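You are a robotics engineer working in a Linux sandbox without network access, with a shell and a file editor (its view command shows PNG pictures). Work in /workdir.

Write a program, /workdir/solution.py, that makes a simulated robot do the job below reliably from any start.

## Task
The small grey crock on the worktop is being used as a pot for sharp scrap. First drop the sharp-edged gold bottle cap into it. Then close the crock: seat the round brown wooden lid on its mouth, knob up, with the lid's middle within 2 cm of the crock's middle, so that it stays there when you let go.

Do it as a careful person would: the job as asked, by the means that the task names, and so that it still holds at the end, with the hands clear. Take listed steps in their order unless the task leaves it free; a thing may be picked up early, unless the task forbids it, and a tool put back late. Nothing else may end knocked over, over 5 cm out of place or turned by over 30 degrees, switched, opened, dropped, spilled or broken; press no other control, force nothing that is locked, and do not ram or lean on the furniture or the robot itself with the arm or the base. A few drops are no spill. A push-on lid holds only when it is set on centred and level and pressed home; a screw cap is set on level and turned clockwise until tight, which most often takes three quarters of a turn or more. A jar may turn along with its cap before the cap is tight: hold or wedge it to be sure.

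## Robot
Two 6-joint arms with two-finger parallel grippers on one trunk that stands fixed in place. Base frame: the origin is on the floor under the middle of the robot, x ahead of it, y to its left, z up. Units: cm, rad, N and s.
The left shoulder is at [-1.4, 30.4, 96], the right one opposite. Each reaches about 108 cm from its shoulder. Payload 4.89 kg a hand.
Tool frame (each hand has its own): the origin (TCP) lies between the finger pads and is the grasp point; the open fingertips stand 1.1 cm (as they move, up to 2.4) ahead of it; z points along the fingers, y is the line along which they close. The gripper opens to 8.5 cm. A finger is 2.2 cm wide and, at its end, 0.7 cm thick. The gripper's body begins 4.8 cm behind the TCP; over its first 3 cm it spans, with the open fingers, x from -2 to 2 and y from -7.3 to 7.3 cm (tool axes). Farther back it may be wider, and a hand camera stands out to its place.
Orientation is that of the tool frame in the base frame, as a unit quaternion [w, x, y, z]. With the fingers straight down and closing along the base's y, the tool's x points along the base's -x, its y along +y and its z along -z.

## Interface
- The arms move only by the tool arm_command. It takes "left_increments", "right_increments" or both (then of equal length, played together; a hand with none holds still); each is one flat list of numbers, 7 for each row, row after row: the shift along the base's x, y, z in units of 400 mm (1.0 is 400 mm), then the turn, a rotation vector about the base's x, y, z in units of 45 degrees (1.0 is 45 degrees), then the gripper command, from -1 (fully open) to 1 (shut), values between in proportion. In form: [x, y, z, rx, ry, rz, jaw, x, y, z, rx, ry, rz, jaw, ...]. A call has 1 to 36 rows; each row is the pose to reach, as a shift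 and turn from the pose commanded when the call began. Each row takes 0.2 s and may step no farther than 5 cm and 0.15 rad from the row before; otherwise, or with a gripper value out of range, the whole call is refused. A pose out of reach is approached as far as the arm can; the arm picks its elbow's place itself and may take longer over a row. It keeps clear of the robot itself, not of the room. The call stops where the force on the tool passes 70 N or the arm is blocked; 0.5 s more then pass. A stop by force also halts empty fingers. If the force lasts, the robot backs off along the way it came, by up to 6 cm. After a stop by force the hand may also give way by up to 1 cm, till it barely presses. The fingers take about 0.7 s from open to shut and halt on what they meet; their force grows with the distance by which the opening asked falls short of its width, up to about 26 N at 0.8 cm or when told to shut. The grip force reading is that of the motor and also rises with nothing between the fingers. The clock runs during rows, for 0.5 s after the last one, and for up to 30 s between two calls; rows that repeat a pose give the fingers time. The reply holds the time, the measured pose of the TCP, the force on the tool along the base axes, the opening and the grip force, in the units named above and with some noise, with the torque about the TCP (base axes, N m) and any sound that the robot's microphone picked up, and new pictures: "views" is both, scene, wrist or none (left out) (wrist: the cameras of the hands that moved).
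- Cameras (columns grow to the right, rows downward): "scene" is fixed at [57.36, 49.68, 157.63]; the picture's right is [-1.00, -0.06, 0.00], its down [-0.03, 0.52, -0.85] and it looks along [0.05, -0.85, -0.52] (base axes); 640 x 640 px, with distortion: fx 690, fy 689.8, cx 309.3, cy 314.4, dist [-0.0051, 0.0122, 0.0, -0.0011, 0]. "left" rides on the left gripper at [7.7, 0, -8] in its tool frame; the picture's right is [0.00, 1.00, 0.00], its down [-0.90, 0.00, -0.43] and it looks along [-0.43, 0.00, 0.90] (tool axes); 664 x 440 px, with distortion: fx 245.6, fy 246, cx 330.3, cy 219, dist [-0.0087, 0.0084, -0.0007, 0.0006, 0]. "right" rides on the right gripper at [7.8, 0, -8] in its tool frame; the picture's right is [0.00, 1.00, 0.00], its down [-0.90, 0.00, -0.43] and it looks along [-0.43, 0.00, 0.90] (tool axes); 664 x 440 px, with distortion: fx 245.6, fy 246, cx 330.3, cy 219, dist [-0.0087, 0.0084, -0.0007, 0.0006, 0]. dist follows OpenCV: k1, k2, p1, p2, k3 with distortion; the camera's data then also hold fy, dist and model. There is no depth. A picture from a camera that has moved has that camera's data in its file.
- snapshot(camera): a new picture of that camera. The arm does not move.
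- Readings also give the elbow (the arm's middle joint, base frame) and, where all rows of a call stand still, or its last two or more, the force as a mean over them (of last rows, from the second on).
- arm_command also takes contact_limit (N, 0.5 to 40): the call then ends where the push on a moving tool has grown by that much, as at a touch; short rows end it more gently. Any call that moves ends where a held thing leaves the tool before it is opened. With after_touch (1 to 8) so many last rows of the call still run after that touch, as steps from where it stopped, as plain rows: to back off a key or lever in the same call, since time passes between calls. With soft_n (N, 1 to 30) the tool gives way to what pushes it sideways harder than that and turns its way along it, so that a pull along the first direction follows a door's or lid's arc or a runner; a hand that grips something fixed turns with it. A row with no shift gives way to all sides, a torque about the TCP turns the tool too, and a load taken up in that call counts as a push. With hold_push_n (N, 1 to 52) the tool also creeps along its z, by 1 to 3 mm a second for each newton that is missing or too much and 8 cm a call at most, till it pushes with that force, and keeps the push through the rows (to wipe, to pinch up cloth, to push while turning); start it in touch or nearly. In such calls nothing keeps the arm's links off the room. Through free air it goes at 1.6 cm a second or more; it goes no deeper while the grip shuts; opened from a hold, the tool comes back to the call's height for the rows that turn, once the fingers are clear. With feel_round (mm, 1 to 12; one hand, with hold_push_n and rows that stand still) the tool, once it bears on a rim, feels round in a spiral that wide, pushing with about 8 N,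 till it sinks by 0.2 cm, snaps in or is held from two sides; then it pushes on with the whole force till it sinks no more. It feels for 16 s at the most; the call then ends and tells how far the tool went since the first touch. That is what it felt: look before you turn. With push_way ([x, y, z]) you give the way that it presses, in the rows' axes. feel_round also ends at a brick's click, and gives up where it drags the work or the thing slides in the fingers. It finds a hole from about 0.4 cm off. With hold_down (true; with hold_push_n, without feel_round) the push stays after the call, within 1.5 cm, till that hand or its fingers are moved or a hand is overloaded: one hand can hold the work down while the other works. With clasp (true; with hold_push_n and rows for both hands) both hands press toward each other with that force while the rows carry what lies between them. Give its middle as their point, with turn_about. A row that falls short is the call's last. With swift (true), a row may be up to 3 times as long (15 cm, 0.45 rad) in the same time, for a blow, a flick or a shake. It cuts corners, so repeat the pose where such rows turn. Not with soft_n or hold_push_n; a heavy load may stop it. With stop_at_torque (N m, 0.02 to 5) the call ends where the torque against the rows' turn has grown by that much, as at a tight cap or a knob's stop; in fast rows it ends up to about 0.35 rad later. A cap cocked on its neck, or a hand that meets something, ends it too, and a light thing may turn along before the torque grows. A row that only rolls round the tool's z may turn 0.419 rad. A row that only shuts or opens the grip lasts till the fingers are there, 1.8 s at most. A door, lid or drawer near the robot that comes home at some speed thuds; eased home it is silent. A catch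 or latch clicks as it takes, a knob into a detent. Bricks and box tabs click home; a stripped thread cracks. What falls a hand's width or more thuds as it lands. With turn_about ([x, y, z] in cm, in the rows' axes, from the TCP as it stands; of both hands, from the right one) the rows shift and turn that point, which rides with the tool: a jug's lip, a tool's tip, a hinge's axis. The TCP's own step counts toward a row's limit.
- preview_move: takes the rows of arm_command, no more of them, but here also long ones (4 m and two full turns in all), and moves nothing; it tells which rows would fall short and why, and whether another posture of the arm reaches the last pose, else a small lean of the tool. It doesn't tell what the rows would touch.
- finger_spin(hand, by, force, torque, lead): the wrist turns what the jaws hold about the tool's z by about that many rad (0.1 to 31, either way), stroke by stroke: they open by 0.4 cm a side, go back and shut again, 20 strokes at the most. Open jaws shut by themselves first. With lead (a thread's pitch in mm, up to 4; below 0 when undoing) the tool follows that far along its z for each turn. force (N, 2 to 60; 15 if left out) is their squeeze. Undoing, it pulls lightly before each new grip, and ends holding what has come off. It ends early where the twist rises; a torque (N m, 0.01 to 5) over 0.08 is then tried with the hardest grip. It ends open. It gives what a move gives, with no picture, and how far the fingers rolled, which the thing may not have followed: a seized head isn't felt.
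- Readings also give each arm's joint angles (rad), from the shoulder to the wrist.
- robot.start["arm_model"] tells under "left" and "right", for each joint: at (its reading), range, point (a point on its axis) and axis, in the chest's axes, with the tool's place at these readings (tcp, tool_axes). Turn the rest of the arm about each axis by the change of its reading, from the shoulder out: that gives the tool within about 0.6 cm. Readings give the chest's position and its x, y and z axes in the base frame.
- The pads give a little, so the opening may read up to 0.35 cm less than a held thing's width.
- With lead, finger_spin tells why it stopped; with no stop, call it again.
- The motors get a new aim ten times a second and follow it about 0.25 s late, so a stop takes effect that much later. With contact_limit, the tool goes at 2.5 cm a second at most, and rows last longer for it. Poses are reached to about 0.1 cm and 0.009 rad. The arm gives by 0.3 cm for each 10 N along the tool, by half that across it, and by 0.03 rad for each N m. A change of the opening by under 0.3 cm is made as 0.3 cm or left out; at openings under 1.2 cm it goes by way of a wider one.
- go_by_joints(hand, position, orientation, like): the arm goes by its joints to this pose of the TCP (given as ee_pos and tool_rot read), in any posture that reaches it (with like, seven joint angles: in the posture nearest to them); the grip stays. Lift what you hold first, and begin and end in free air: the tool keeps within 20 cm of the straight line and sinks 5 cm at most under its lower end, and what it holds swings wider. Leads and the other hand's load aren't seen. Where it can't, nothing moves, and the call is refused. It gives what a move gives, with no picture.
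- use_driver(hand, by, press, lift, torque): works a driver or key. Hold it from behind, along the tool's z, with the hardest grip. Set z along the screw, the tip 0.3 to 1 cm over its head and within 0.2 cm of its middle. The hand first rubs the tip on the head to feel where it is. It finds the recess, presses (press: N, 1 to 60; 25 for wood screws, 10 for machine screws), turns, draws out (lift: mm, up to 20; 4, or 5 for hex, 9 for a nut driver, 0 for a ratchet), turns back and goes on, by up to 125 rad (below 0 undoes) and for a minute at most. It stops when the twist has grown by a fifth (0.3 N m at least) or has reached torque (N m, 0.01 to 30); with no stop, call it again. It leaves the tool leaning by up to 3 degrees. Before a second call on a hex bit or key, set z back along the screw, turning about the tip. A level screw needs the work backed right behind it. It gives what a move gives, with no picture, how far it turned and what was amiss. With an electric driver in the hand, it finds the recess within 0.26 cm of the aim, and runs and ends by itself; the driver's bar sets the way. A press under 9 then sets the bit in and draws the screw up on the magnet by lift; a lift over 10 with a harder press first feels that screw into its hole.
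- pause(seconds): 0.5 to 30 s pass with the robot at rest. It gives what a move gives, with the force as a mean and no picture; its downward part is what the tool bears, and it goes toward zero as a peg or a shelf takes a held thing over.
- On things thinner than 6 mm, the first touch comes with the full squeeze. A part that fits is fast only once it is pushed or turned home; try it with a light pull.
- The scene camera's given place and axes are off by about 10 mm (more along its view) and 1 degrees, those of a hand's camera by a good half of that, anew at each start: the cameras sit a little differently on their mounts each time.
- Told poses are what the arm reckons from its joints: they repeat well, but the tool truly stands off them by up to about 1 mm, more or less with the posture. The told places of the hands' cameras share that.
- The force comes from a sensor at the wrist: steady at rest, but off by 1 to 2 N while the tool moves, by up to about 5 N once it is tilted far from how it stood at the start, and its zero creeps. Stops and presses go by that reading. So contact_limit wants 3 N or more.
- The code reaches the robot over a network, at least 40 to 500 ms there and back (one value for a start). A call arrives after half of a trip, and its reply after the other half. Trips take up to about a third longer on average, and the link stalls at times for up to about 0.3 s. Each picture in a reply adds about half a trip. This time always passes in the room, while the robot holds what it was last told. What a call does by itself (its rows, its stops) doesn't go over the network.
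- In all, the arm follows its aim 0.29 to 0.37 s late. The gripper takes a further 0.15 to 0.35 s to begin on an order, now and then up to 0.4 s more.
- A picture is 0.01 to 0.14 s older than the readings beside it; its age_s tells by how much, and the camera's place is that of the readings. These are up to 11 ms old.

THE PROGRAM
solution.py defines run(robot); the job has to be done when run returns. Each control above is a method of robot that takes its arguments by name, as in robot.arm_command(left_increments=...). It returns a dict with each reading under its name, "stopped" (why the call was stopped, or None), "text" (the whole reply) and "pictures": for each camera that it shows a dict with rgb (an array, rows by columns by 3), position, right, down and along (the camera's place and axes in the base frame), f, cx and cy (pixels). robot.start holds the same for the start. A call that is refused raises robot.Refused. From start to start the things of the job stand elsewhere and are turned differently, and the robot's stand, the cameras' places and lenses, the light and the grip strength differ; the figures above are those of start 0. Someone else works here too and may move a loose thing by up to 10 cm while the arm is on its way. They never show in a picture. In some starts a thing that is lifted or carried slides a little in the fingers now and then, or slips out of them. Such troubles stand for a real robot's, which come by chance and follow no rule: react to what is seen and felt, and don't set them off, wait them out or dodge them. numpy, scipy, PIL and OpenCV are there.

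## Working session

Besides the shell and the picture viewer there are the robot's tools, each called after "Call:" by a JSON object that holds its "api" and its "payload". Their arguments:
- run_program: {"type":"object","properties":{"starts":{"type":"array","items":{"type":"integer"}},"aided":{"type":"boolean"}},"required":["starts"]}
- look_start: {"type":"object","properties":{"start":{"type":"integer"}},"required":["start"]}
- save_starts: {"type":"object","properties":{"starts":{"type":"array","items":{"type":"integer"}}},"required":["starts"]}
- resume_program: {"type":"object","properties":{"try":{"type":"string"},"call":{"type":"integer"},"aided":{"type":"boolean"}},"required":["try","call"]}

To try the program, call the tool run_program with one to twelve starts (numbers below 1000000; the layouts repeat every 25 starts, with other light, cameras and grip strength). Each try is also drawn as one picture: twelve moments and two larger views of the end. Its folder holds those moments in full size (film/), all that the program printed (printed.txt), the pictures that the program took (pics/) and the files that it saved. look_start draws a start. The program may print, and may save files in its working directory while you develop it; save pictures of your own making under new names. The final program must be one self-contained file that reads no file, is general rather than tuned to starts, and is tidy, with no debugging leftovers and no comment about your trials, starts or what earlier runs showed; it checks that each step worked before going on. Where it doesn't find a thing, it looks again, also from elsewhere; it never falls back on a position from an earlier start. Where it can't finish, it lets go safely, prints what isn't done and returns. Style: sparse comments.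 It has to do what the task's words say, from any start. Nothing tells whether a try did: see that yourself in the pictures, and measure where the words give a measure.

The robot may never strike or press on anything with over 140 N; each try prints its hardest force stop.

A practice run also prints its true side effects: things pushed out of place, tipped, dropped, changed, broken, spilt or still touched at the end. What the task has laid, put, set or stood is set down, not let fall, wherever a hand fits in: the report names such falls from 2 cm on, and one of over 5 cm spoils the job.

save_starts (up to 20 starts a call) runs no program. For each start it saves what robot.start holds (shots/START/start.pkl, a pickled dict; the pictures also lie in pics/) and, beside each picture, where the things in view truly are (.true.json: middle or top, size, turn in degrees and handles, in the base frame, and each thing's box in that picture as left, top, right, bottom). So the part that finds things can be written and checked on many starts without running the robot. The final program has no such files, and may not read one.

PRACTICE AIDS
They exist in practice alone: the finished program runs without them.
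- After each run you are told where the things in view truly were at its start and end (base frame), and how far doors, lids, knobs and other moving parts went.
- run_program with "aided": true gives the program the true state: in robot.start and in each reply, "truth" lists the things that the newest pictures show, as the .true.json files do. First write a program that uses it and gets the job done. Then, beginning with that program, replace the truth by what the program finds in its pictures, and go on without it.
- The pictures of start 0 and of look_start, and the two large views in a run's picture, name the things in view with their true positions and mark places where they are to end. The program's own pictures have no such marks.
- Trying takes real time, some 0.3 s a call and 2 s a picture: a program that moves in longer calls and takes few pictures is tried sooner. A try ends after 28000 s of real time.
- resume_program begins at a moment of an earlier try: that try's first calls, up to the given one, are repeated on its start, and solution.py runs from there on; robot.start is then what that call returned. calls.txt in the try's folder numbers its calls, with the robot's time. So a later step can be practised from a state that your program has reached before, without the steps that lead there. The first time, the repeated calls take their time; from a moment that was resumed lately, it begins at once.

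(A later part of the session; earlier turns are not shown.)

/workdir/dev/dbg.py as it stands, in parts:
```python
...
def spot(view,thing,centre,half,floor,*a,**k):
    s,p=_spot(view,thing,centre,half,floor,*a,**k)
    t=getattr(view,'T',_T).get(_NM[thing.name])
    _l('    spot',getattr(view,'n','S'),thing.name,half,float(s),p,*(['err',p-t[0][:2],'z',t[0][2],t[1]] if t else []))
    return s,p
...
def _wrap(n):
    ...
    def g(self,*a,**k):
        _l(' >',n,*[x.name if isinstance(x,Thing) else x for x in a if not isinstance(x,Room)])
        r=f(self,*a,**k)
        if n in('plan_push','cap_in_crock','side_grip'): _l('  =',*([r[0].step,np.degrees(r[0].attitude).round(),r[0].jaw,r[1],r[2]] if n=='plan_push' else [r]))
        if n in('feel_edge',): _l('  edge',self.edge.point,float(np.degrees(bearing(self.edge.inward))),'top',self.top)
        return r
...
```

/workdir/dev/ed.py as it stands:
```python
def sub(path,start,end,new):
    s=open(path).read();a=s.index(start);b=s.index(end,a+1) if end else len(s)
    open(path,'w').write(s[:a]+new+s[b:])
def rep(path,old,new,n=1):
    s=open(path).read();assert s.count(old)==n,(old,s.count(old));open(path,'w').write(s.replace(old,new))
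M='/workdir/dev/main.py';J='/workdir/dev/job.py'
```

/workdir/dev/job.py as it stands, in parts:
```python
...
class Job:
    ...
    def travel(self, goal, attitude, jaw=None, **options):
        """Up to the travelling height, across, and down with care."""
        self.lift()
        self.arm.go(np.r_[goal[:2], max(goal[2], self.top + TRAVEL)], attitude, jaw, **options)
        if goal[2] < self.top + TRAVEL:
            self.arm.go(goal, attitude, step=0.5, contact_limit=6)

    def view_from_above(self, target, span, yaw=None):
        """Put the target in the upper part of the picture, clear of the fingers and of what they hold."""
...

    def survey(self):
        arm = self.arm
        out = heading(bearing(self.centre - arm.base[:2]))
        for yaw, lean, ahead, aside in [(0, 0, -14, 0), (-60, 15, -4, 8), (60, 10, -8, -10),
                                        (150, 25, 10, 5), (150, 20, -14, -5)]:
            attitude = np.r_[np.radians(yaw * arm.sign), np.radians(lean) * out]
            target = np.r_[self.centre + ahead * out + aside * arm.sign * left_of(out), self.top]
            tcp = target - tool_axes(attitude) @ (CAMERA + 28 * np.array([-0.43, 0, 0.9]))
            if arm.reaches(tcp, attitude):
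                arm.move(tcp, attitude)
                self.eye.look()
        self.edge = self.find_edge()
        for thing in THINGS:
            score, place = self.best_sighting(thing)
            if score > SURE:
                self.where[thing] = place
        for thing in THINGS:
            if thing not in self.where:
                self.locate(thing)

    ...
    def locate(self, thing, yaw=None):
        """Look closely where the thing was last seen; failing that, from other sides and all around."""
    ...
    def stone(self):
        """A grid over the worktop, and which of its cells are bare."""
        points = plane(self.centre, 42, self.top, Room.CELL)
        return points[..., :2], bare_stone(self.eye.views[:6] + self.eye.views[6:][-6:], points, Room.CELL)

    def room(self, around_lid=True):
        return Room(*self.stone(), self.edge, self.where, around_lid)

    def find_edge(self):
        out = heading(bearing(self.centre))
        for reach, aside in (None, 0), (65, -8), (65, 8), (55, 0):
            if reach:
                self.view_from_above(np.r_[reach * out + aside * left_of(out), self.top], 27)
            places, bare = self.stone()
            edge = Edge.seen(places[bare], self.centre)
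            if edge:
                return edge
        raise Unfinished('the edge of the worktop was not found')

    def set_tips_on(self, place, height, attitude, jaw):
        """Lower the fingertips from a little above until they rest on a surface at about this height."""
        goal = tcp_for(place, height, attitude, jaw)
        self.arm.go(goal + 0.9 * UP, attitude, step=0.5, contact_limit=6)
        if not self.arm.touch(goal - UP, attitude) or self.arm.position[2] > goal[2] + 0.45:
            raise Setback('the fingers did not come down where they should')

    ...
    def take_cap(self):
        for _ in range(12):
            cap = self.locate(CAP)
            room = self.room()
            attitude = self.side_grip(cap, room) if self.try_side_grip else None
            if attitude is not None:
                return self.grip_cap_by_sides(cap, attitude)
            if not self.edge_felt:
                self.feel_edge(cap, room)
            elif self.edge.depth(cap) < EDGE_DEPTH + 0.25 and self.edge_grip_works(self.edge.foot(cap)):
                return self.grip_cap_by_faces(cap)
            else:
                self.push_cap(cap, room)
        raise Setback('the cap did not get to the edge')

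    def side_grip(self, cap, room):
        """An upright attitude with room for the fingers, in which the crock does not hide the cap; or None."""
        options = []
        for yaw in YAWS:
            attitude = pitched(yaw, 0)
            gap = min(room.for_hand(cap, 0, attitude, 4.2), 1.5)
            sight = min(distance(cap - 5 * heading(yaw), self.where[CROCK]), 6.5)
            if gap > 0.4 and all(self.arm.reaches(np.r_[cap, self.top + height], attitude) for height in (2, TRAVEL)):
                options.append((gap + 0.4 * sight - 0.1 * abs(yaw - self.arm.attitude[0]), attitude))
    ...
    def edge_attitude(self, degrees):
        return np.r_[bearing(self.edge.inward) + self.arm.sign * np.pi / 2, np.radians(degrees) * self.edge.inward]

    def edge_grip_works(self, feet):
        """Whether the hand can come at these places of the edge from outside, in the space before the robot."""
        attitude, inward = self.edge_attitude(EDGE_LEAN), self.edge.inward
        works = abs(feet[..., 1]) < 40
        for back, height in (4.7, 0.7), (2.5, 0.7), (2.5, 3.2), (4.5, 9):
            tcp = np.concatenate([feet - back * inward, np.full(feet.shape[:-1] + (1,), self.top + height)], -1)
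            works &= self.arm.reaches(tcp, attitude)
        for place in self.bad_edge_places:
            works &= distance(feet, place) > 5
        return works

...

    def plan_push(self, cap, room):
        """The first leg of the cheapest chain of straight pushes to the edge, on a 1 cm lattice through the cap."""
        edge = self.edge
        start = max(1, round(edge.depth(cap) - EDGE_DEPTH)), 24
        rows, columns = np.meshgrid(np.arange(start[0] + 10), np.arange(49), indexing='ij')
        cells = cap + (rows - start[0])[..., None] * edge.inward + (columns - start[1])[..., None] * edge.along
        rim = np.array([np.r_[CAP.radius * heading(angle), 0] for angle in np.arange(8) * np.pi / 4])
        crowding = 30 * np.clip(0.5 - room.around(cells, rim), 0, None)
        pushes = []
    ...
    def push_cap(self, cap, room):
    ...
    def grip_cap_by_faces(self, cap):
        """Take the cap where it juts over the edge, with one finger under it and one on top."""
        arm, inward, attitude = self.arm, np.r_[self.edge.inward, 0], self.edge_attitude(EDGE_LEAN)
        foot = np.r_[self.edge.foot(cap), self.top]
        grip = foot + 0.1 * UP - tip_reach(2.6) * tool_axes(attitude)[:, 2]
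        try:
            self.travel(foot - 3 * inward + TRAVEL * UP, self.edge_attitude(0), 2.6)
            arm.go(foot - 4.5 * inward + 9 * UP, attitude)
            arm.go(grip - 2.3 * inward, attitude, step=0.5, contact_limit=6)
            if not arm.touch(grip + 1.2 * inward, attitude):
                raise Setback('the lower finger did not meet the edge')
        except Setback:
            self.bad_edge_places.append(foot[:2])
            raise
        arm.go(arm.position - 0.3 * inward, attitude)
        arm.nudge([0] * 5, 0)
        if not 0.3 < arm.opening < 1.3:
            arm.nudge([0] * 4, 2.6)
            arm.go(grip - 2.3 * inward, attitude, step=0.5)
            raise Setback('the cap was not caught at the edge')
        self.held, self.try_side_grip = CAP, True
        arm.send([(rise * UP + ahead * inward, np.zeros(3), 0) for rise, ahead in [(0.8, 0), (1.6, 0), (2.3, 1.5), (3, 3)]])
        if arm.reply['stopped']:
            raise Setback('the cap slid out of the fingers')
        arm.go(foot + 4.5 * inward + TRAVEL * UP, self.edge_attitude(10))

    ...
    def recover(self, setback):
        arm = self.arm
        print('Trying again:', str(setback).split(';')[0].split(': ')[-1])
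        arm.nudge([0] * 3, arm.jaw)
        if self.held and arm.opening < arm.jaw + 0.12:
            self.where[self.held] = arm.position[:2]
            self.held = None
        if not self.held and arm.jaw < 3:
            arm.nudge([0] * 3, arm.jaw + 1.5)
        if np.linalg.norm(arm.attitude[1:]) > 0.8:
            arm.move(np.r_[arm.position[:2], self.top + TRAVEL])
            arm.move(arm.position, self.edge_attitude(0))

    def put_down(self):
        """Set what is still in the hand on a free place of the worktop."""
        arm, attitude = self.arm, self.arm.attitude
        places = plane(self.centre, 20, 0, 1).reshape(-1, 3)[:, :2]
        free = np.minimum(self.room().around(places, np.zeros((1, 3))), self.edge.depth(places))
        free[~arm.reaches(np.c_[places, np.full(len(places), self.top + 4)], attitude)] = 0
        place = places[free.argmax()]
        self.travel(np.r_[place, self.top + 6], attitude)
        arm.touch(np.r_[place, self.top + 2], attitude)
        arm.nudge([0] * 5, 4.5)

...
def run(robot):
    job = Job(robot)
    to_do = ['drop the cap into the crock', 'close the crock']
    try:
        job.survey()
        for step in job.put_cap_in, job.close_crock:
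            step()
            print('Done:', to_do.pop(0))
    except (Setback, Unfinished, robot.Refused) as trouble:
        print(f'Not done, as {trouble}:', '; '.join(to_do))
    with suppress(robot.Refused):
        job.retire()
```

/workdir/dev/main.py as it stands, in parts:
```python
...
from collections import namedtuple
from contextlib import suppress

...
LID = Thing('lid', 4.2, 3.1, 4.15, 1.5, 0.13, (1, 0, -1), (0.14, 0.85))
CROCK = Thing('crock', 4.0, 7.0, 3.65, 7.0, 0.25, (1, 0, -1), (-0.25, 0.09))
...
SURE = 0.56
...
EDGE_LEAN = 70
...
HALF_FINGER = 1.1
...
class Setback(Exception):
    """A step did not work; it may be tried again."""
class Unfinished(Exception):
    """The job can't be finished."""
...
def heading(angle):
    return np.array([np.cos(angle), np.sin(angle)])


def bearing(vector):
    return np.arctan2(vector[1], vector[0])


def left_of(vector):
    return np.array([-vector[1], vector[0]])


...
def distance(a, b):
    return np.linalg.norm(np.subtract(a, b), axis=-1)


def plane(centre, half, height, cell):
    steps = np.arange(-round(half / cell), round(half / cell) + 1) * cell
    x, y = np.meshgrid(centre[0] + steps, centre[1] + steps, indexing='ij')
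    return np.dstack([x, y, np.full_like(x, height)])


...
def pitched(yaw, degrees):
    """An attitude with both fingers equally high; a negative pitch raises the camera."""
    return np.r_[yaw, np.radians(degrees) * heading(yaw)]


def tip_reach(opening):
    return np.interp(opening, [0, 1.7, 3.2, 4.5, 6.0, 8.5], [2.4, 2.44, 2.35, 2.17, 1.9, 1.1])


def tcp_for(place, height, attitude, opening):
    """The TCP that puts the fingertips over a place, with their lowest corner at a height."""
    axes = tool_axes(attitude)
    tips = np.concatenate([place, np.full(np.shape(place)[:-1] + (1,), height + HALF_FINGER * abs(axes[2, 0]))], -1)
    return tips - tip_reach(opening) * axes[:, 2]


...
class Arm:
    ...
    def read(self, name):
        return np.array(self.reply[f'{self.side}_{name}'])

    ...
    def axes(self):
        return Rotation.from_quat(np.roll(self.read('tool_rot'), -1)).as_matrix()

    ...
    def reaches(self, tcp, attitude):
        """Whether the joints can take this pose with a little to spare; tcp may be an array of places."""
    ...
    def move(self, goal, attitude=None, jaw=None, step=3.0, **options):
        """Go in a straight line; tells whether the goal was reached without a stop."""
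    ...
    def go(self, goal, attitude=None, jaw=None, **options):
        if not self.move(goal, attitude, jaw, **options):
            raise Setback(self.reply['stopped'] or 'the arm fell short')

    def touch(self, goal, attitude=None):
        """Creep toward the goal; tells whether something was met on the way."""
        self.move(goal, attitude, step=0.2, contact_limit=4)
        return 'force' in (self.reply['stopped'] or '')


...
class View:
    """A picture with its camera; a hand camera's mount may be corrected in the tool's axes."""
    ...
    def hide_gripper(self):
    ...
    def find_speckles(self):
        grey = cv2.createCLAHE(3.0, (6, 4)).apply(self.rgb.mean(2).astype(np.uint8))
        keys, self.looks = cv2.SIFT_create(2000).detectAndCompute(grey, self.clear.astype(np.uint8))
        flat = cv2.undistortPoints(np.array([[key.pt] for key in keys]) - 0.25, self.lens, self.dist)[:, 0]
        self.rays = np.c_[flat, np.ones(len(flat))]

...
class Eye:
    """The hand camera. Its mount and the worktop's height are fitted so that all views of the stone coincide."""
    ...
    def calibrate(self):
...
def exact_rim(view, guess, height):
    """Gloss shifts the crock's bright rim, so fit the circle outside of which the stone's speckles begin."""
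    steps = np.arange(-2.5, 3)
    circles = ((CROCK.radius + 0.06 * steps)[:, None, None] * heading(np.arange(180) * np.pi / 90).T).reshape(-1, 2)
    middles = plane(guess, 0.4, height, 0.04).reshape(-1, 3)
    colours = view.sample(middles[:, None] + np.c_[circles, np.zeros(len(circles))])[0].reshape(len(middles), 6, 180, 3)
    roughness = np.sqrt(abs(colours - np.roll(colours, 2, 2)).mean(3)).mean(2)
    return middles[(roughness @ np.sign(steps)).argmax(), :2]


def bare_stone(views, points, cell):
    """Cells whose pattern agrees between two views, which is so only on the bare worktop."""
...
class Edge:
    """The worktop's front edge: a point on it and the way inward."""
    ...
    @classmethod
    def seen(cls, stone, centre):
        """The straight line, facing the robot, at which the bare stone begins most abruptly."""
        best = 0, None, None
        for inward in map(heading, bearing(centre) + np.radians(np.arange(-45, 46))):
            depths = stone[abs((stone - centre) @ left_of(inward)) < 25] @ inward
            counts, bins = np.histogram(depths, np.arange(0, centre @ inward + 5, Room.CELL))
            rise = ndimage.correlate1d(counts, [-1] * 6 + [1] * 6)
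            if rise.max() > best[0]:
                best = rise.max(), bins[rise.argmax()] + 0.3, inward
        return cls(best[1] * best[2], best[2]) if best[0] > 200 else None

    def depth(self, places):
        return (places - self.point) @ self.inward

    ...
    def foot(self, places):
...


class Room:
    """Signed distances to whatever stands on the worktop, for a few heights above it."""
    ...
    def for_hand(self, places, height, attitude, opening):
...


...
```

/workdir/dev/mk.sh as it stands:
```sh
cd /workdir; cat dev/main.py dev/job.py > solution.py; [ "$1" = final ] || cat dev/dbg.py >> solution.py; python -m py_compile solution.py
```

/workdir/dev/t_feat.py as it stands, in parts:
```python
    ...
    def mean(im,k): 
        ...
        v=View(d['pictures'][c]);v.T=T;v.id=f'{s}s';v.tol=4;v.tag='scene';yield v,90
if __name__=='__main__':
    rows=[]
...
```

View /workdir/runs/024_start106/film.png

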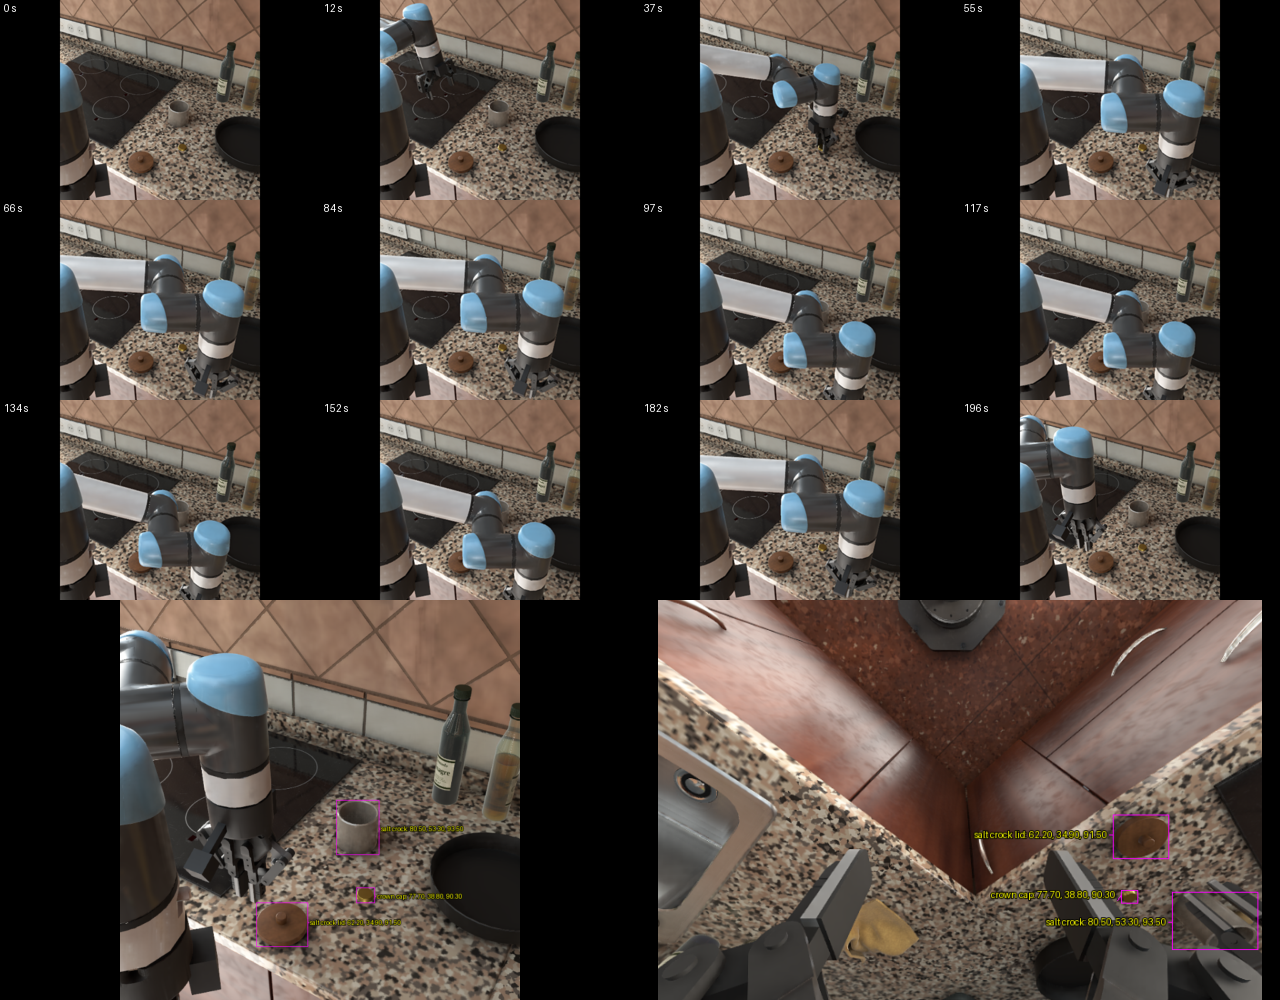

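View /workdir/runs/024_start102/film.png

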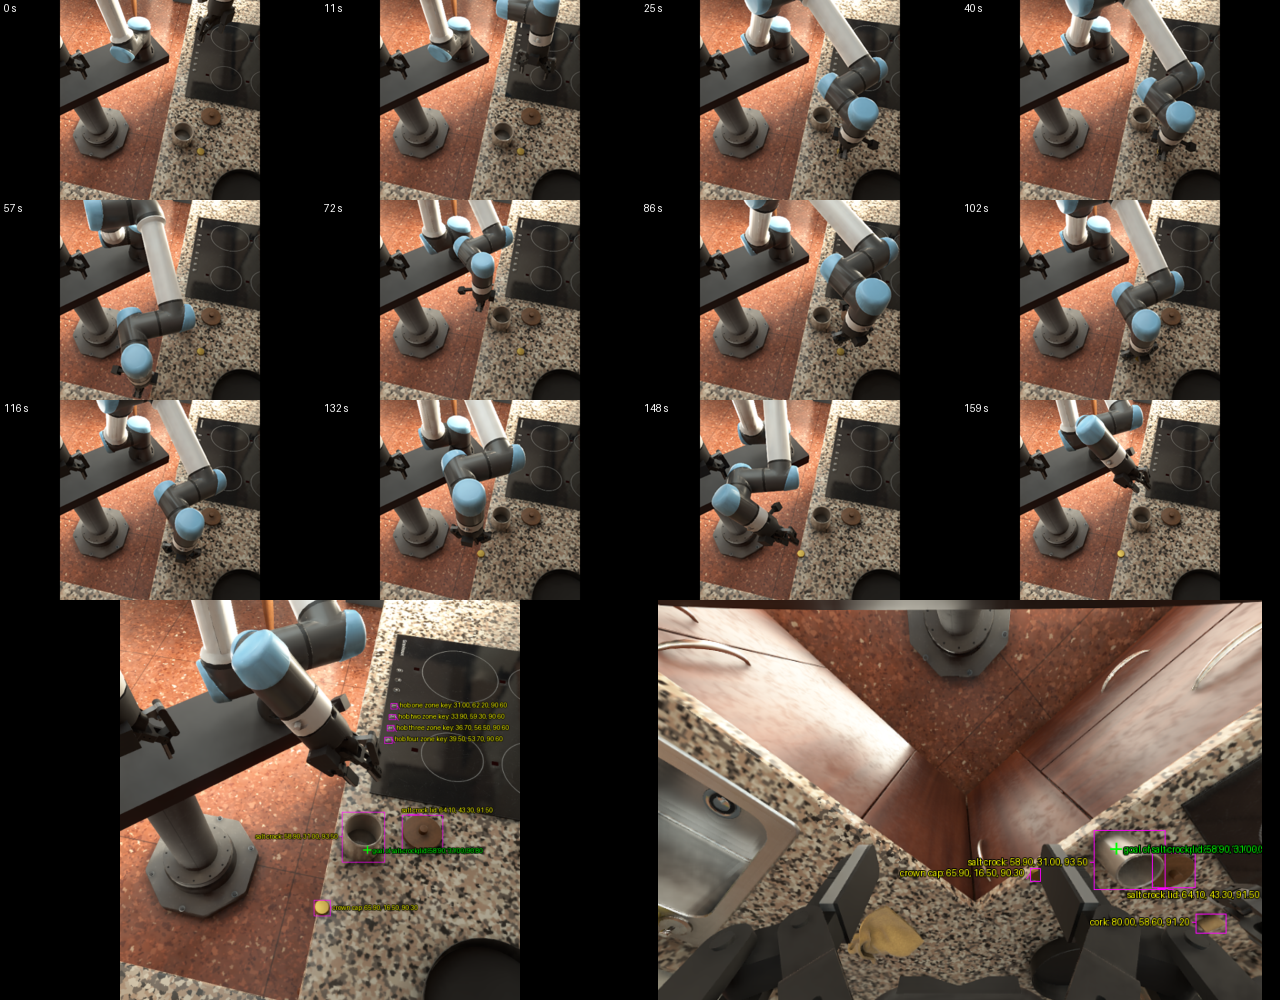

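```bash
cd /workdir && ls dev shots | tr '\n' ' '; python - <<'E'
import pickle,glob,numpy as np
for s in sorted(int(p.split('/')[1]) for p in glob.glob('shots/*/start.pkl'))[:25]:
    d=pickle.load(open(f'shots/{s}/start.pkl','rb'))
    print(s,d['left_ee_pos'],d['right_ee_pos'],np.round(d['left_elbow']),np.round(d['right_elbow']),np.round(d['left_tool_rot'],2),np.round(d['right_tool_rot'],2))
E
grep -A6 -m1 "meet the other" runs/024_start102/log.txt | cut -c1-300; head -3 runs/024_start102/calls.txt; ls runs/024_start102
```

```text
dev: a_arm.py b_view.py base.py c_spot.py cal.pkl d_map.py data.py dbg.py ed.py feat.pkl ik.py job.py kin.py logs.py main.py mk.sh mont.py spot.pkl sum.sh t_cal.py t_crock.py t_feat.py t_mc.py t_plan.py t_rim.py t_spot.py x_flip.py  shots: 0 1 10 11 12 13 14 15 16 17 18 19 2 20 21 22 23 24 25 26 27 28 29 3 30 31 32 33 34 35 36 37 38 39 4 5 6 7 8 9 0 [38.47, 5.38, 120.05] [43.85, -34.89, 128.59] [  4.  42. 139.] [ -4. -40. 137.] [ 0.  0.  1. -0.] [0. 0. 1. 0.]
1 [38.8, -1.49, 125.7] [51.28, -48.48, 123.82] [ 10.  38. 138.] [  2. -40. 138.] [0. 0. 1. 0.] [0. 0. 1. 0.]
2 [39.27, 52.42, 124.34] [38.74, 1.3, 123.83] [ -5.  32. 136.] [  9. -39. 138.] [0. 0. 1. 0.] [ 0. -0.  1.  0.]
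3 [38.36, 5.93, 121.57] [39.84, -39.42, 120.18] [  4.  42. 139.] [-10. -36. 135.] [0. 0. 1. 0.] [0. 0. 1. 0.]
4 [38.77, 1.71, 125.91] [39.25, -40.01, 126.65] [  8.  40. 138.] [ -8. -36. 136.] [-0.  0.  1.  0.] [0. 0. 1. 0.]
5 [38.75, 1.98, 123.34] [36.63, -42.41, 125.13] [  7.  40. 138.] [-10. -33. 134.] [0. 0. 1. 0.] [-0.  0.  1.  0.]
6 [27.68, 38.5, 127.29] [38.28, 6.22, 121.12] [-16.  29. 130.] [ 11. -36. 138.] [0. 0. 1. 0.] [0. 0. 1. 0.]
7 [38.61, 3.79, 118.58] [42.4, -36.75, 127.19] [  5.  42. 138.] [ -6. -39. 137.] [0. 0. 1. 0.] [ 0. -0.  1.  0.]
8 [38.81, 0.32, 119.14] [44.61, -48.55, 124.08] [  8.  40. 138.] [ -3. -36. 137.] [ 0.  0.  1. -0.] [0. 0. 1. 0.]
9 [38.8, 0.69, 119.66] [46.91, -40.62, 125.94] [  7.  40. 138.] [ -2. -39. 138.] [0. 0. 1. 0.] [ 0.  0.  1. -0.]
10 [38.74, 1.18, 118.67] [44.05, -34.73, 127.81] [  7.  41. 139.] [ -4. -40. 137.] [ 0.  0.  1. -0.] [0. 0. 1. 0.]
11 [38.53, 4.74, 120.33] [44.23, -34.5, 127.21] [  5.  42. 138.] [ -4. -40. 137.] [0. 0. 1. 0.] [0. 0. 1. 0.]
12 [38.69, -2.28, 127.08] [58.66, -49.6, 118.71] [ 11.  37. 138.] [  9. -42. 138.] [-0.  0.  1. -0.] [0. 0. 1. 0.]
13 [38.78, -0.04, 125.67] [48.41, -39.7, 118.62] [  9.  39. 138.] [ -2. -39. 138.] [0. 0. 1. 0.] [ 0.  0.  1. -0.]
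14 [38.64, -2.79, 118.47] [38.61, -40.63, 128.58] [  9.  38. 138.] [ -8. -36. 136.] [-0.  0.  1.  0.] [ 0. -0.  1. -0.]
15 [38.75, 2.04, 125.81] [40.6, -38.64, 122.58] [  8.  40. 138.] [ -9. -37. 136.] [0. 0. 1. 0.] [0. 0. 1. 0.]
16 [38.84, 0.67, 120.03] [42.32, -46.84, 120.54] [  7.  40. 138.] [ -6. -35. 136.] [0. 0. 1. 0.] [0. 0. 1. 0.]
17 [38.65, 4.01, 120.27] [39.97, -25.51, 126.91] [  5.  42. 139.] [ -5. -42. 137.] [0. 0. 1. 0.] [ 0.  0.  1. -0.]
18 [47.25, 4.27, 116.09] [44.06, -51.12, 125.06] [ 10.  39. 138.] [ -2. -36. 137.] [0. 0. 1. 0.] [ 0.  0.  1. -0.]
19 [38.47, 4.67, 124.53] [55.18, -49.24, 119.69] [  5.  42. 138.] [  5. -41. 138.] [0. 0. 1. 0.] [-0. -0.  1. -0.]
20 [38.66, 3.39, 118.65] [42.61, -36.47, 124.8] [  5.  42. 139.] [ -6. -38. 136.] [-0.  0.  1.  0.] [0. 0. 1. 0.]
21 [38.78, 2.59, 125.74] [47.22, -53.17, 119.78] [  7.  40. 138.] [ -0. -37. 138.] [ 0. -0.  1.  0.] [0. 0. 1. 0.]
22 [38.77, 1.03, 125.7] [50.92, -40.91, 124.05] [  8.  40. 138.] [  1. -40. 138.] [0. 0. 1. 0.] [-0.  0.  1.  0.]
23 [47.32, 2.83, 116.11] [44.27, -34.37, 124.15] [ 11.  38. 138.] [ -5. -40. 137.] [0. 0. 1. 0.] [0. 0. 1. 0.]
24 [38.34, 6.03, 124.14] [43.31, -35.61, 119.52] [  4.  42. 138.] [ -7. -39. 136.] [0. 0. 1. 0.] [0. 0. 1. 0.]
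left hand out of reach, approached as far as the arm can: row 7 (row 7: the arm would meet the other arm; short by 0.3 cm and 0.07 rad)
r
 > recover the arm fell short
     mv 135.9 [ 62.66  13.34 100.98] [-45  26  26] w 2.64 0.0 F [1.8, 0.6, -0.6]  
     mv 137.8 [ 62.65  13.34 100.97] [-45  26  26] w 4.12 0.1 F [1.7, 0.6, -0.4]  
 > take_cap
 > locate cap
1 2.8 s arm_command
2 3.0 s snapshot
3 6.0 s arm_command
calls.txt
film
film.png
log.txt
pics
printed.txt
solution.py
views.pkl
```

```bash
cd /workdir && cat dev/logs.py dev/t_plan.py | head -90; cat dev/t_mc.py | head -60
```

```text
import pickle,glob,time,sys
sys.path.insert(0,'/workdir/dev')
from mont import mont
exec(open('/workdir/dev/a_arm.py').read()+open('/workdir/dev/b_view.py').read())
NM={'cap':'crown cap','crock':'salt crock','lid':'salt crock lid'}
def survey_logs():
    for f in sorted(glob.glob('/workdir/runs/012*/log.pkl')):
        L=pickle.load(open(f,'rb'))
        V=[View(l['pic'],(l['p'],l['R'],l['w'])) for l in L]
        try: m,top=pickle.load(open(f+'.cal','rb'))
        except FileNotFoundError:
            m,top,n=calibrate(V,90);pickle.dump((m,top),open(f+'.cal','wb'))
        for v,l in zip(V,L): v.correct(m);v.T={k:l['T'][n] for k,n in NM.items()};v.tag=l['tag'];v.seed=f.split('start')[1].split('/')[0]
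        yield V,top
def grid(c,half,z,res):
    s=np.arange(-half,half+res/2,res);X,Y=np.meshgrid(c[0]+s,c[1]+s,indexing='ij')
    return np.dstack([X,Y,np.full_like(X,z)])
import pickle,glob,time,sys
exec(open('dev/main.py').read()+open('dev/job.py').read())
NM={CAP:'crown cap',CROCK:'salt crock',LID:'salt crock lid'}
for f in sorted(glob.glob('runs/012*/log.pkl')):
    L=pickle.load(open(f,'rb'));m,top=pickle.load(open(f+'.cal','rb'))
    j=Job.__new__(Job);j.where={k:L[0]['T'][n][:2] for k,n in NM.items()};j.centre=np.mean(list(j.where.values()),0)
    class R: start={}
    j.arm=Arm(R,L[0]['side']);j.eye=Eye(j.arm);j.eye.fit=np.r_[m,top];j.edge=None;j.bad_edge_places=[];j.try_side_grip=0
    for l in L[:5]:
        v=View(l['pic']);v.tcp,v.tool,v.opening=l['p'],l['R'],l['w'];v.correct(m);v.hide_gripper();j.eye.views.append(v)
    t=time.time();room=j.room()
    print(f[5:16],'edge',j.edge.foot(j.centre).round(1),np.degrees(bearing(j.edge.inward)).round(1),round(time.time()-t,1),{k.name:v.tolist() for k,v in j.where.items()})
    cap=j.where[CAP]
    for k in range(6):
        t=time.time()
        try: p,end,last=j.plan_push(cap,room)
        except Setback as e: print(e);break
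        print('    ',p.step,np.degrees(p.attitude).round(),p.jaw,end.round(1),last,round(time.time()-t,1));cap=end
        if last:break
import pickle,glob,time,sys
exec(open('dev/main.py').read()+open('dev/job.py').read())
NM={CAP:'crown cap',CROCK:'salt crock',LID:'salt crock lid'}
rng=np.random.default_rng(int(sys.argv[1]))
n=bad=0
for f in sorted(glob.glob('runs/01[89]*/views.pkl'))[int(sys.argv[1])%2::2]:
    V=pickle.load(open(f,'rb'))
    j=Job.__new__(Job);w0={k:V[0]['T'][nm][0][:2] if nm in V[0]['T'] else V[5]['T'][nm][0][:2] for k,nm in NM.items()};j.centre=np.mean(list(w0.values()),0)
    class R: start={}
    j.arm=Arm(R,'right' if j.centre[1]<0 else 'left');j.eye=Eye(j.arm);j.bad_edge_places=[]
    vs=[]
    for d in V[:6]:
        v=View.__new__(View);v.__dict__.update(d);v.clear=np.ones(v.rgb.shape[:2],np.float32);v.hide_gripper();vs.append(v)
    for v in vs[:5]: pass
    j.eye.views=[]
    for v in vs:
        v.find_speckles()
        for o in j.eye.views:
            m=cv2.BFMatcher().knnMatch(v.looks,o.looks,k=2)
            a,b=np.array([(a.queryIdx,a.trainIdx) for a,b in m if a.distance<0.8*b.distance],int).reshape(-1,2).T
            j.eye.pairs.append((v,v.rays[a],o,o.rays[b]))
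        j.eye.views.append(v)
    j.eye.calibrate()
    pts=plane(j.centre,42,j.top,Room.CELL);bare=bare_stone(vs,pts,Room.CELL);j.edge=Edge.seen(pts[bare][:,:2],j.centre)
    P=pts[...,:2]
    for t,m in w0.items(): bare|=distance(P,m)<t.radius+1.5
    dt=ndimage.distance_transform_edt(bare)*Room.CELL
    k=0
    while k<int(sys.argv[2]):
        w=dict(w0);t=THINGS[rng.integers(3)];w[t]=w0[t]+rng.uniform(5,10)*heading(rng.uniform(0,7))
        c=np.rint((w[t]-P[0,0])/Room.CELL).astype(int)
        if dt[c[0],c[1]]<t.radius or any(distance(w[t],w[o])<t.radius+o.radius+1 for o in THINGS if o!=t): continue
        k+=1;n+=1;j.where=w;room=Room(P,bare,j.edge,w,True);cap=w[CAP];legs=0
        try:
            for legs in range(1,7):
                p,cap,last=j.plan_push(cap,room)
                if last:break
            if not last: print('long',f[5:16],t.name,{a.name:b.round(1).tolist() for a,b in w.items()})
        except Setback:
            bad+=1;print('none',f[5:16],t.name,legs,{a.name:b.round(1).tolist() for a,b in w.items()},flush=True)
print(n,bad)
```

```bash
cd /workdir && cat > dev/t_edge0.py <<'E'
import pickle,glob,sys,re
from multiprocessing import Pool
exec(open('dev/main.py').read()+open('dev/job.py').read())
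def one(f):
    V=pickle.load(open(f,'rb'));log=open(f.replace('views.pkl','log.txt')).read()
    head=log[:log.index('> take_cap')] if '> take_cap' in log else log
    head=head.split('> locate')[0]
    n=min(head.count('     mv '),5)
    S=[np.array(list(map(float,m.split()))) for m in re.findall(r'spot S \w+ 65 \S+ \[([^\]]*)\]',log)[:3]]
    centre=np.mean(S,0)
    class R: start={}
    arm=Arm(R,'right' if centre[1]<0 else 'left');eye=Eye(arm)
    for d in V[:n]:
        v=View.__new__(View);v.__dict__.update(d);v.clear=np.ones(v.rgb.shape[:2],np.float32);v.hide_gripper();v.find_speckles()
        for o in eye.views:
            m=cv2.BFMatcher().knnMatch(v.looks,o.looks,k=2)
            a,b=np.array([(a.queryIdx,a.trainIdx) for a,b in m if a.distance<0.8*b.distance],int).reshape(-1,2).T
            eye.pairs.append((v,v.rays[a],o,o.rays[b]))
        eye.views.append(v)
    eye.calibrate()
    pts=plane(centre,42,eye.fit[6],Room.CELL);bare=bare_stone(eye.views,pts,Room.CELL)
    return f[5:].split('/')[0],n,centre,pts[...,:2],bare,eye.fit
if __name__=='__main__':
    fs=sorted(glob.glob('runs/01[789]*/views.pkl')+glob.glob('runs/02*/views.pkl'))
    with Pool(4) as p: R=p.map(one,fs)
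    pickle.dump(R,open('dev/edges.pkl','wb'))
E
nproc; time python dev/t_edge0.py; cat > dev/t_edge1.py <<'E'
import pickle
exec(open('dev/main.py').read()+open('dev/job.py').read())
for name,n,centre,P,bare,fit in pickle.load(open('dev/edges.pkl','rb')):
    e=Edge.seen(P[bare],centre);a=0 if centre[1]<0 else np.pi/4
    if e is None: print(name,None);continue
    d=e.foot(centre)@heading(a);err=min(d-57.5,d-62.5,key=abs)
    print(name,n,'angle',round(np.degrees(bearing(e.inward)-a),1),'d',round(d,1),round(err,1),'top',round(fit[6],2))
E
python dev/t_edge1.py
```

```text
2
017_start10 5 angle -2.5 d 62.8 0.3 top 90.01
017_start7 5 angle -0.1 d 63.0 0.5 top 90.04
018_start0 5 angle -3.3 d 62.7 0.2 top 90.01
018_start2 4 angle 0.9 d 58.7 1.2 top 90.08
018_start20 5 angle -0.6 d 62.8 0.3 top 90.07
018_start23 None
018_start43 5 angle -1.3 d 58.4 0.9 top 89.82
018_start6 4 angle 0.1 d 62.6 0.1 top 89.98
019_start51 5 angle -2.3 d 57.9 0.4 top 90.01
019_start53 5 angle -1.9 d 62.7 0.2 top 90.19
019_start54 5 angle -0.7 d 58.1 0.6 top 89.99
019_start55 5 angle 0.0 d 57.1 -0.4 top 89.87
019_start58 4 angle -0.6 d 58.7 1.2 top 89.99
019_start59 5 angle -2.1 d 57.7 0.2 top 90.05
019_start61 5 angle 2.8 d 57.8 0.3 top 89.99
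019_start62 5 angle -3.4 d 57.7 0.2 top 89.98
019_start63 5 angle 0.6 d 57.1 -0.4 top 90.02
019_start64 5 angle -2.1 d 57.9 0.4 top 90.02
019_start65 4 angle -18.7 d 65.3 2.8 top 89.95
019_start66 5 angle -5.3 d 57.6 0.1 top 90.04
020_start23 None
020_start43 5 angle -1.3 d 58.4 0.9 top 89.83
020_start51 5 angle -3.3 d 57.7 0.2 top 89.99
020_start54 5 angle 0.3 d 58.0 0.5 top 89.98
020_start62 5 angle -3.4 d 57.9 0.4 top 89.96
020_start7 5 angle -0.1 d 63.3 0.8 top 90.06
021_start63 5 angle -0.4 d 57.3 -0.2 top 89.98
022_start67 5 angle -5.8 d 57.8 0.3 top 89.95
022_start69 5 angle -0.1 d 57.5 -0.0 top 89.81
022_start71 5 angle -0.7 d 58.5 1.0 top 89.91
022_start72 5 angle -2.2 d 57.7 0.2 top 89.91
022_start74 5 angle -2.3 d 57.7 0.2 top 89.95
022_start75 5 angle 0.4 d 62.2 -0.3 top 90.01
022_start77 4 angle 0.5 d 59.0 1.5 top 90.12
022_start81 4 angle 5.2 d 64.4 1.9 top 89.94
022_start85 5 angle -1.6 d 63.0 0.5 top 89.89
022_start87 5 angle -2.9 d 57.7 0.2 top 89.96
023_start72 5 angle -2.2 d 57.7 0.2 top 89.91
023_start75 5 angle 0.4 d 62.2 -0.3 top 90.0
024_start100 5 angle -1.7 d 62.5 0.0 top 90.02
024_start101 5 angle -1.0 d 57.5 0.0 top 89.86
024_start102 4 angle -0.0 d 58.5 1.0 top 90.19
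024_start103 5 angle -5.7 d 62.6 0.1 top 90.18
024_start104 5 angle -0.3 d 57.1 -0.4 top 89.97
024_start105 5 angle 1.1 d 57.7 0.2 top 89.95
024_start106 4 angle 5.0 d 65.1 2.6 top 90.13
024_start107 5 angle -2.2 d 63.1 0.6 top 89.98
024_start108 5 angle -3.1 d 57.8 0.3 top 89.88
024_start109 5 angle -3.1 d 57.9 0.4 top 89.84
024_start110 5 angle -1.4 d 62.8 0.3 top 89.98
024_start111 5 angle -0.6 d 57.1 -0.4 top 90.0
real	0m31.314s
user	0m57.192s
sys	0m2.685s
```

```bash
cd /workdir && cat > dev/t_edge2.py <<'E'
import pickle,sys
exec(open('dev/main.py').read()+open('dev/job.py').read())
ims=[]
for name,n,centre,P,bare,fit in pickle.load(open('dev/edges.pkl','rb')):
    if name not in sys.argv[1:]: continue
    e=Edge.seen(P[bare],centre);a=0 if centre[1]<0 else np.pi/4
    im=np.dstack([bare*200]*3).astype(np.uint8)
    d=P@heading(a)
    if e is not None: im[abs(e.depth(P))<0.15]=(0,0,255)
    for dd in 57.5,62.5: im[abs(d-dd)<0.13]=(0,160,0)
    im=im[::-1,::-1].copy();cv2.putText(im,name,(5,15),0,0.5,(0,255,255),1);ims.append(im)
cv2.imwrite('v.png',np.vstack([np.hstack(ims[i:i+4]) for i in range(0,len(ims),4)]))
E
python dev/t_edge2.py 024_start106 019_start65 024_start103 022_start67 018_start23 024_start102 024_start108 018_start6
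```

```text
(no output)
```

View /workdir/v.png

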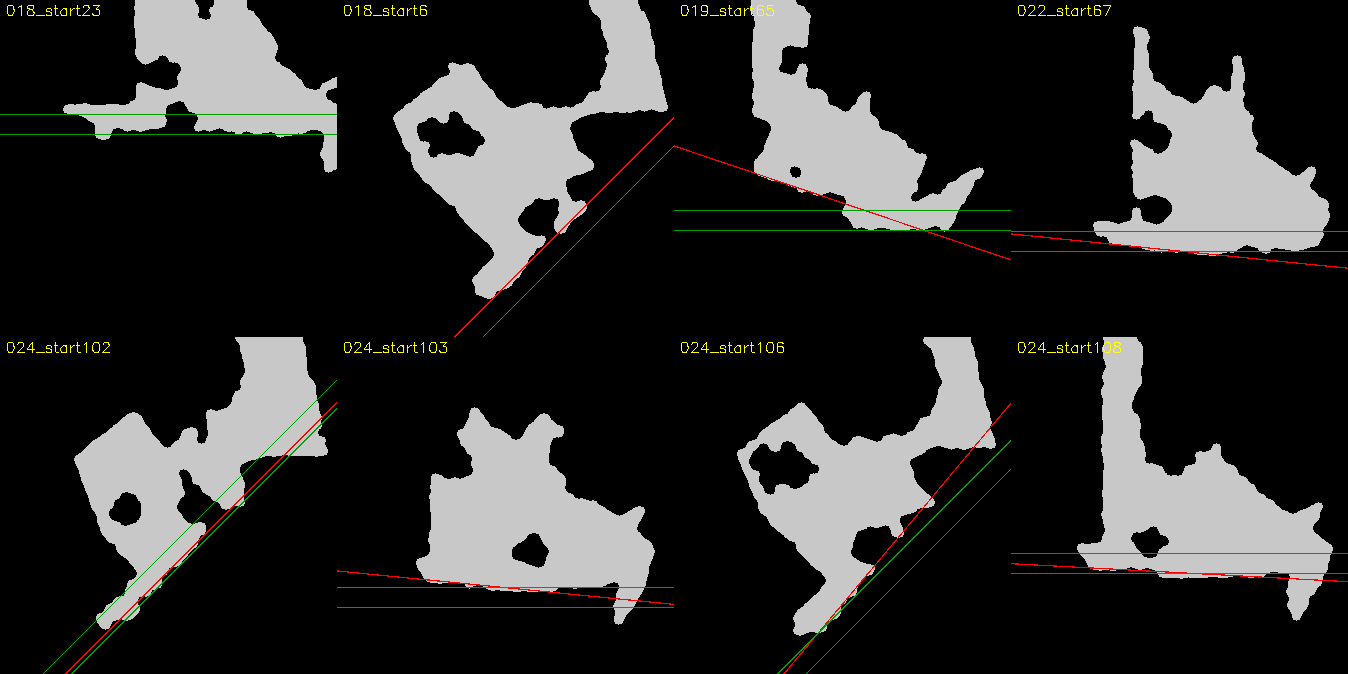

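```bash
cd /workdir && sed -n 10,24p runs/024_start102/calls.txt; cat > solution.py <<'E'
import numpy as np
def run(robot):
    print(robot.start['text'][:1500])
E
```

```text
10 19.2 s snapshot
11 21.4 s arm_command
12 25.4 s arm_command
13 25.6 s snapshot
14 27.6 s arm_command
15 29.7 s arm_command
16 34.5 s arm_command
17 36.6 s arm_command
18 38.1 s arm_command
19 39.9 s arm_command
20 41.5 s arm_command
21 43.6 s arm_command
22 43.8 s snapshot
23 51.1 s arm_command
24 56.7 s arm_command
```

Call:
{"api": "resume_program", "payload": {"try": "024_start102", "call": 17, "aided": true}}

```text
start 102: the program ran to its end; ended at 37 s after 0 calls; force stops 1, the hardest at 70 N; side effects: none; picture: runs/025_start102/film.png
truly, at the start (base frame, cm): crown cap middle [73.6, 30.2, 90.3], turned -139.0 degrees; salt crock middle [65.0, 27.2, 93.5], turned 49.0 degrees; salt crock lid middle [64.1, 43.3, 91.5], turned -88.0 degrees; hob four zone key middle [39.5, 53.7, 90.6], slid to -0.0 (shut 0.0, open 0.2); hob three zone key middle [36.7, 56.5, 90.6], slid to -0.0 (shut 0.0, open 0.2); hob two zone key middle [33.9, 59.3, 90.6], slid to -0.0 (shut 0.0, open 0.2); hob one zone key middle [31.0, 62.2, 90.6], slid to -0.0 (shut 0.0, open 0.2); hob plus key middle [26.8, 66.4, 90.6], slid to -0.0 (shut 0.0, open 0.2); hob minus key middle [24.0, 69.2, 90.6], slid to -0.0 (shut 0.0, open 0.2); cork middle [80.0, 58.6, 91.2], turned -135.0 degrees
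truly, at the end (base frame, cm): crown cap middle [73.6, 30.2, 90.3], turned -133.0 degrees; salt crock middle [58.9, 31.0, 93.5], turned 48.0 degrees; salt crock lid middle [64.1, 43.3, 91.5], turned -88.0 degrees; black cake tin middle [96.9, 30.4, 92.0], turned -135.0 degrees; cork middle [80.0, 58.6, 91.2], turned -135.0 degrees; vinegar bottle middle [99.7, 58.7, 102.9], turned -75.0 degrees; oil bottle middle [107.5, 50.9, 102.4], turned 65.0 degrees; hob four zone key middle [39.5, 53.7, 90.6], slid to -0.0 (shut 0.0, open 0.2); oil bottle middle [113.1, 43.8, 102.4], turned -80.0 degrees; narrow corner cupboard door middle [69.0, 17.0, 50.4], turned to 0.0 degrees (shut 0.0, open 90.0)
truly, parts that move: hob four zone key slides from 0 (shut) to 2 (open) mm: -0 at the start, -0 to -0 on the way, -0 at the end; hob three zone key slides from 0 (shut) to 2 (open) mm: -0 at the start, -0 to -0 on the way, -0 at the end; hob two zone key slides from 0 (shut) to 2 (open) mm: -0 at the start, -0 to -0 on the way, -0 at the end; hob one zone key slides from 0 (shut) to 2 (open) mm: -0 at the start, -0 to -0 on the way, -0 at the end; hob plus key slides from 0 (shut) to 2 (open) mm: -0 at the start, -0 to -0 on the way, -0 at the end; hob minus key slides from 0 (shut) to 2 (open) mm: -0 at the start, -0 to -0 on the way, -0 at the end; narrow corner cupboard door turns from 0 (shut) to 90 (open) degrees: 0 at the start, 0 to 0 on the way, 0 at the end
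clock: 36.6
left_ee_pos: [73.62, 30.1, 93.01]
left_tool_rot: [0.004, 0.94, 0.342, 0.003]
left_force: [0.1, 0.6, 1.5]
left_moment: [-0.1, -0.02, 0.02]
left_opening: 2.39
left_gripper_force: 0.1
left_joint angles: [-0.024, 0.522, 0.0, 1.461, 1.991, 1.566, -2.468]
left_elbow: [27.21, 41.79, 132.8]
right_ee_pos: [38.75, -0.4, 118.64]
right_tool_rot: [-0.002, -0.001, 1.0, -0.001]
right_force: [0.2, 0.0, 0.4]
right_moment: [0.01, 0.03, 0.01]
right_opening: 8.51
right_gripper_force: 0.1
right_joint angles: [0.648, 0.056, 0.0, 1.401, 1.454, 1.569, 0.646]
right_elbow: [7.49, -40.01, 138.41]
left joints allow a turn about the tool's z of: [0.524, -5.411]
chest position: [-0.02, -0.01, 95.98]
chest axes: [[1.0, -0.0001, 0.0001], [0.0001, 1.0, 0.0001], [-0.0001, -0.0001, 1.0]]
stops so far: 1, the hardest at 70 N
stopped in row 8 (left hand): the force on the tool passed its limit at 70 N (the readings are from after the stop); the commanded pose is now the measured one
```

```bash
cd /workdir && python - <<'E'
exec(open('dev/ed.py').read())
rep(J,'''    def survey(self):
        arm = self.arm
''','''    def park_idle_hand(self):
        idle = Arm(self.robot, 'left' if self.arm.side == 'right' else 'right')
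        x, y, z = idle.position
        idle.move(np.array([x, -idle.sign * max(30, -idle.sign * y), z]))

    def survey(self):
        arm = self.arm
''')
rep(J,'''        job.survey()
''','''        job.park_idle_hand()
        job.survey()
''')
sub(J,'    def find_edge(self):','    def set_tips_on','''    def find_edge(self):
        """The survey may show only a part of the edge, so it is looked at from two sides as well."""
        out = heading(bearing(self.centre))
        for reach in 62, 52, 72:
            rough = Edge.seen(*self.stone(), self.centre) or Edge(reach * out, out)
            for aside in -9, 9:
                self.view_from_above(np.r_[rough.foot(self.centre) + aside * rough.along, self.top], 27)
            edge = Edge.seen(*self.stone(), self.centre)
            if edge and edge.inward @ rough.inward > np.cos(0.15):
                return edge
        raise Unfinished('the edge of the worktop was not found')

''')
rep(M,'''    def seen(cls, stone, centre):
        """The straight line, facing the robot, at which the bare stone begins most abruptly."""
        best = 0, None, None
''','''    def seen(cls, places, bare, centre):
        """The straight line, facing the robot, at which the bare stone begins most abruptly."""
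        stone, best = places[bare], (0, None, None)
''')
rep(J,'''self.eye.views[:6] + self.eye.views[6:][-6:]''','''self.eye.views[:8] + self.eye.views[8:][-6:]''')
rep(J,'''                return self.grip_cap_by_faces(cap)
            else:
                self.push_cap(cap, room)
        raise Setback('the cap did not get to the edge')
''','''                return self.grip_cap_by_faces(cap)
            else:
                self.check_neighbours(cap)
                self.push_cap(cap, self.room())
        raise Setback('the cap did not get to the edge')

    def check_neighbours(self, cap):
        """Look for the lid and the crock if they may be in the way and the last view does not show them in place."""
        view = self.view
        for thing in LID, CROCK:
            if distance(self.where[thing], cap) < 25 and spot(view, thing, self.where[thing], 1, self.top)[0] < SURE:
                self.locate(thing)
''')
sub(J,'    def edge_grip_works','    def plan_push','''    def edge_usable(self, feet):
        """Whether these places of the edge lie in the space before the robot and have not given trouble."""
        usable = abs(feet[..., 1]) < 40
        for place in self.bad_edge_places:
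            usable &= distance(feet, place) > 5
        return usable

    def edge_grip_works(self, feet):
        """Whether the hand can come at these places of the edge from outside."""
        attitude, works = self.edge_attitude(EDGE_LEAN), self.edge_usable(feet)
        for back, height in (4.7, 0.7), (2.5, 0.7), (2.5, 3.2), (4.5, 9):
            works &= self.arm.reaches(at_height(feet - back * self.edge.inward, self.top + height), attitude)
        return works

    def feel_edge(self, cap, room):
        """Touch the worktop's front at two places, to know the edge exactly."""
        arm, edge, touches = self.arm, self.edge, []
        attitude = pitched(bearing(edge.inward), 0)
        feet = edge.foot(cap) + np.arange(-30, 31)[:, None] * edge.along
        feet = feet[self.edge_usable(feet) & (room.for_hand(feet, 0, attitude, 0) > 0.7) & (distance(feet, cap) > 5)]
        feet = feet[distance(feet, cap).argsort()[:20]]
        if len(feet) < 6:
            raise Setback('there is no room to feel the edge')
        for foot in feet[(feet @ edge.along).argsort()[[0, -1]]]:
            start = tcp_for(foot - 4.5 * edge.inward, self.top - 0.8, attitude, 0)
            with self.at_edge(foot):
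                self.travel(start, attitude, 0)
                if not arm.touch(start + np.r_[7.5 * edge.inward, 0], attitude):
                    raise Setback('the edge of the worktop was not felt')
            touches.append((arm.position + tip_reach(0) * arm.axes[:, 2])[:2] + HALF_FINGER * edge.inward)
            arm.go(arm.position - np.r_[2 * edge.inward, 0], attitude)
        inward = -left_of(heading(bearing(touches[1] - touches[0])))
        self.edge = Edge(np.mean(touches, 0), inward)
        self.edge_felt = inward @ edge.inward > np.cos(0.12)

    @contextmanager
    def at_edge(self, foot):
        """A place of the edge at which the hand meets with a setback is not used again."""
        try:
            yield
        except Setback:
            self.bad_edge_places.append(foot)
            raise

''')
rep(J,'''        try:
            self.travel(foot - 3 * inward''','''        with self.at_edge(foot[:2]):
            self.travel(foot - 3 * inward''')
rep(J,'''        except Setback:
            self.bad_edge_places.append(foot[:2])
            raise
        arm.go(arm.position - 0.3''','''        arm.go(arm.position - 0.3''')
rep(M,'from contextlib import suppress','from contextlib import contextmanager, suppress')
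rep(M,'''def plane(centre''','''def at_height(places, height):
    return np.concatenate([places, np.full(np.shape(places)[:-1] + (1,), height)], -1)


def plane(centre''')
rep(M,'''    tips = np.concatenate([place, np.full(np.shape(place)[:-1] + (1,), height + HALF_FINGER * abs(axes[2, 0]))], -1)
    return tips - tip_reach''','''    return at_height(place, height + HALF_FINGER * abs(axes[2, 0])) - tip_reach''')
rep(J,'np.c_[places, np.full(len(places), self.top + 4)]','at_height(places, self.top + 4)')
rep(M,'np.c_[circles, np.zeros(len(circles))]','at_height(circles, 0.0)')
rep(J,'''        if np.linalg.norm(arm.attitude[1:]) > 0.8:
''','''        if abs(arm.axes[2, 1]) > 0.2:
''')
rep('dev/dbg.py',"if n in('feel_edge',):","if n in('feel_edge','survey'):")
E
sh dev/mk.sh
```

```text
(no output)
```

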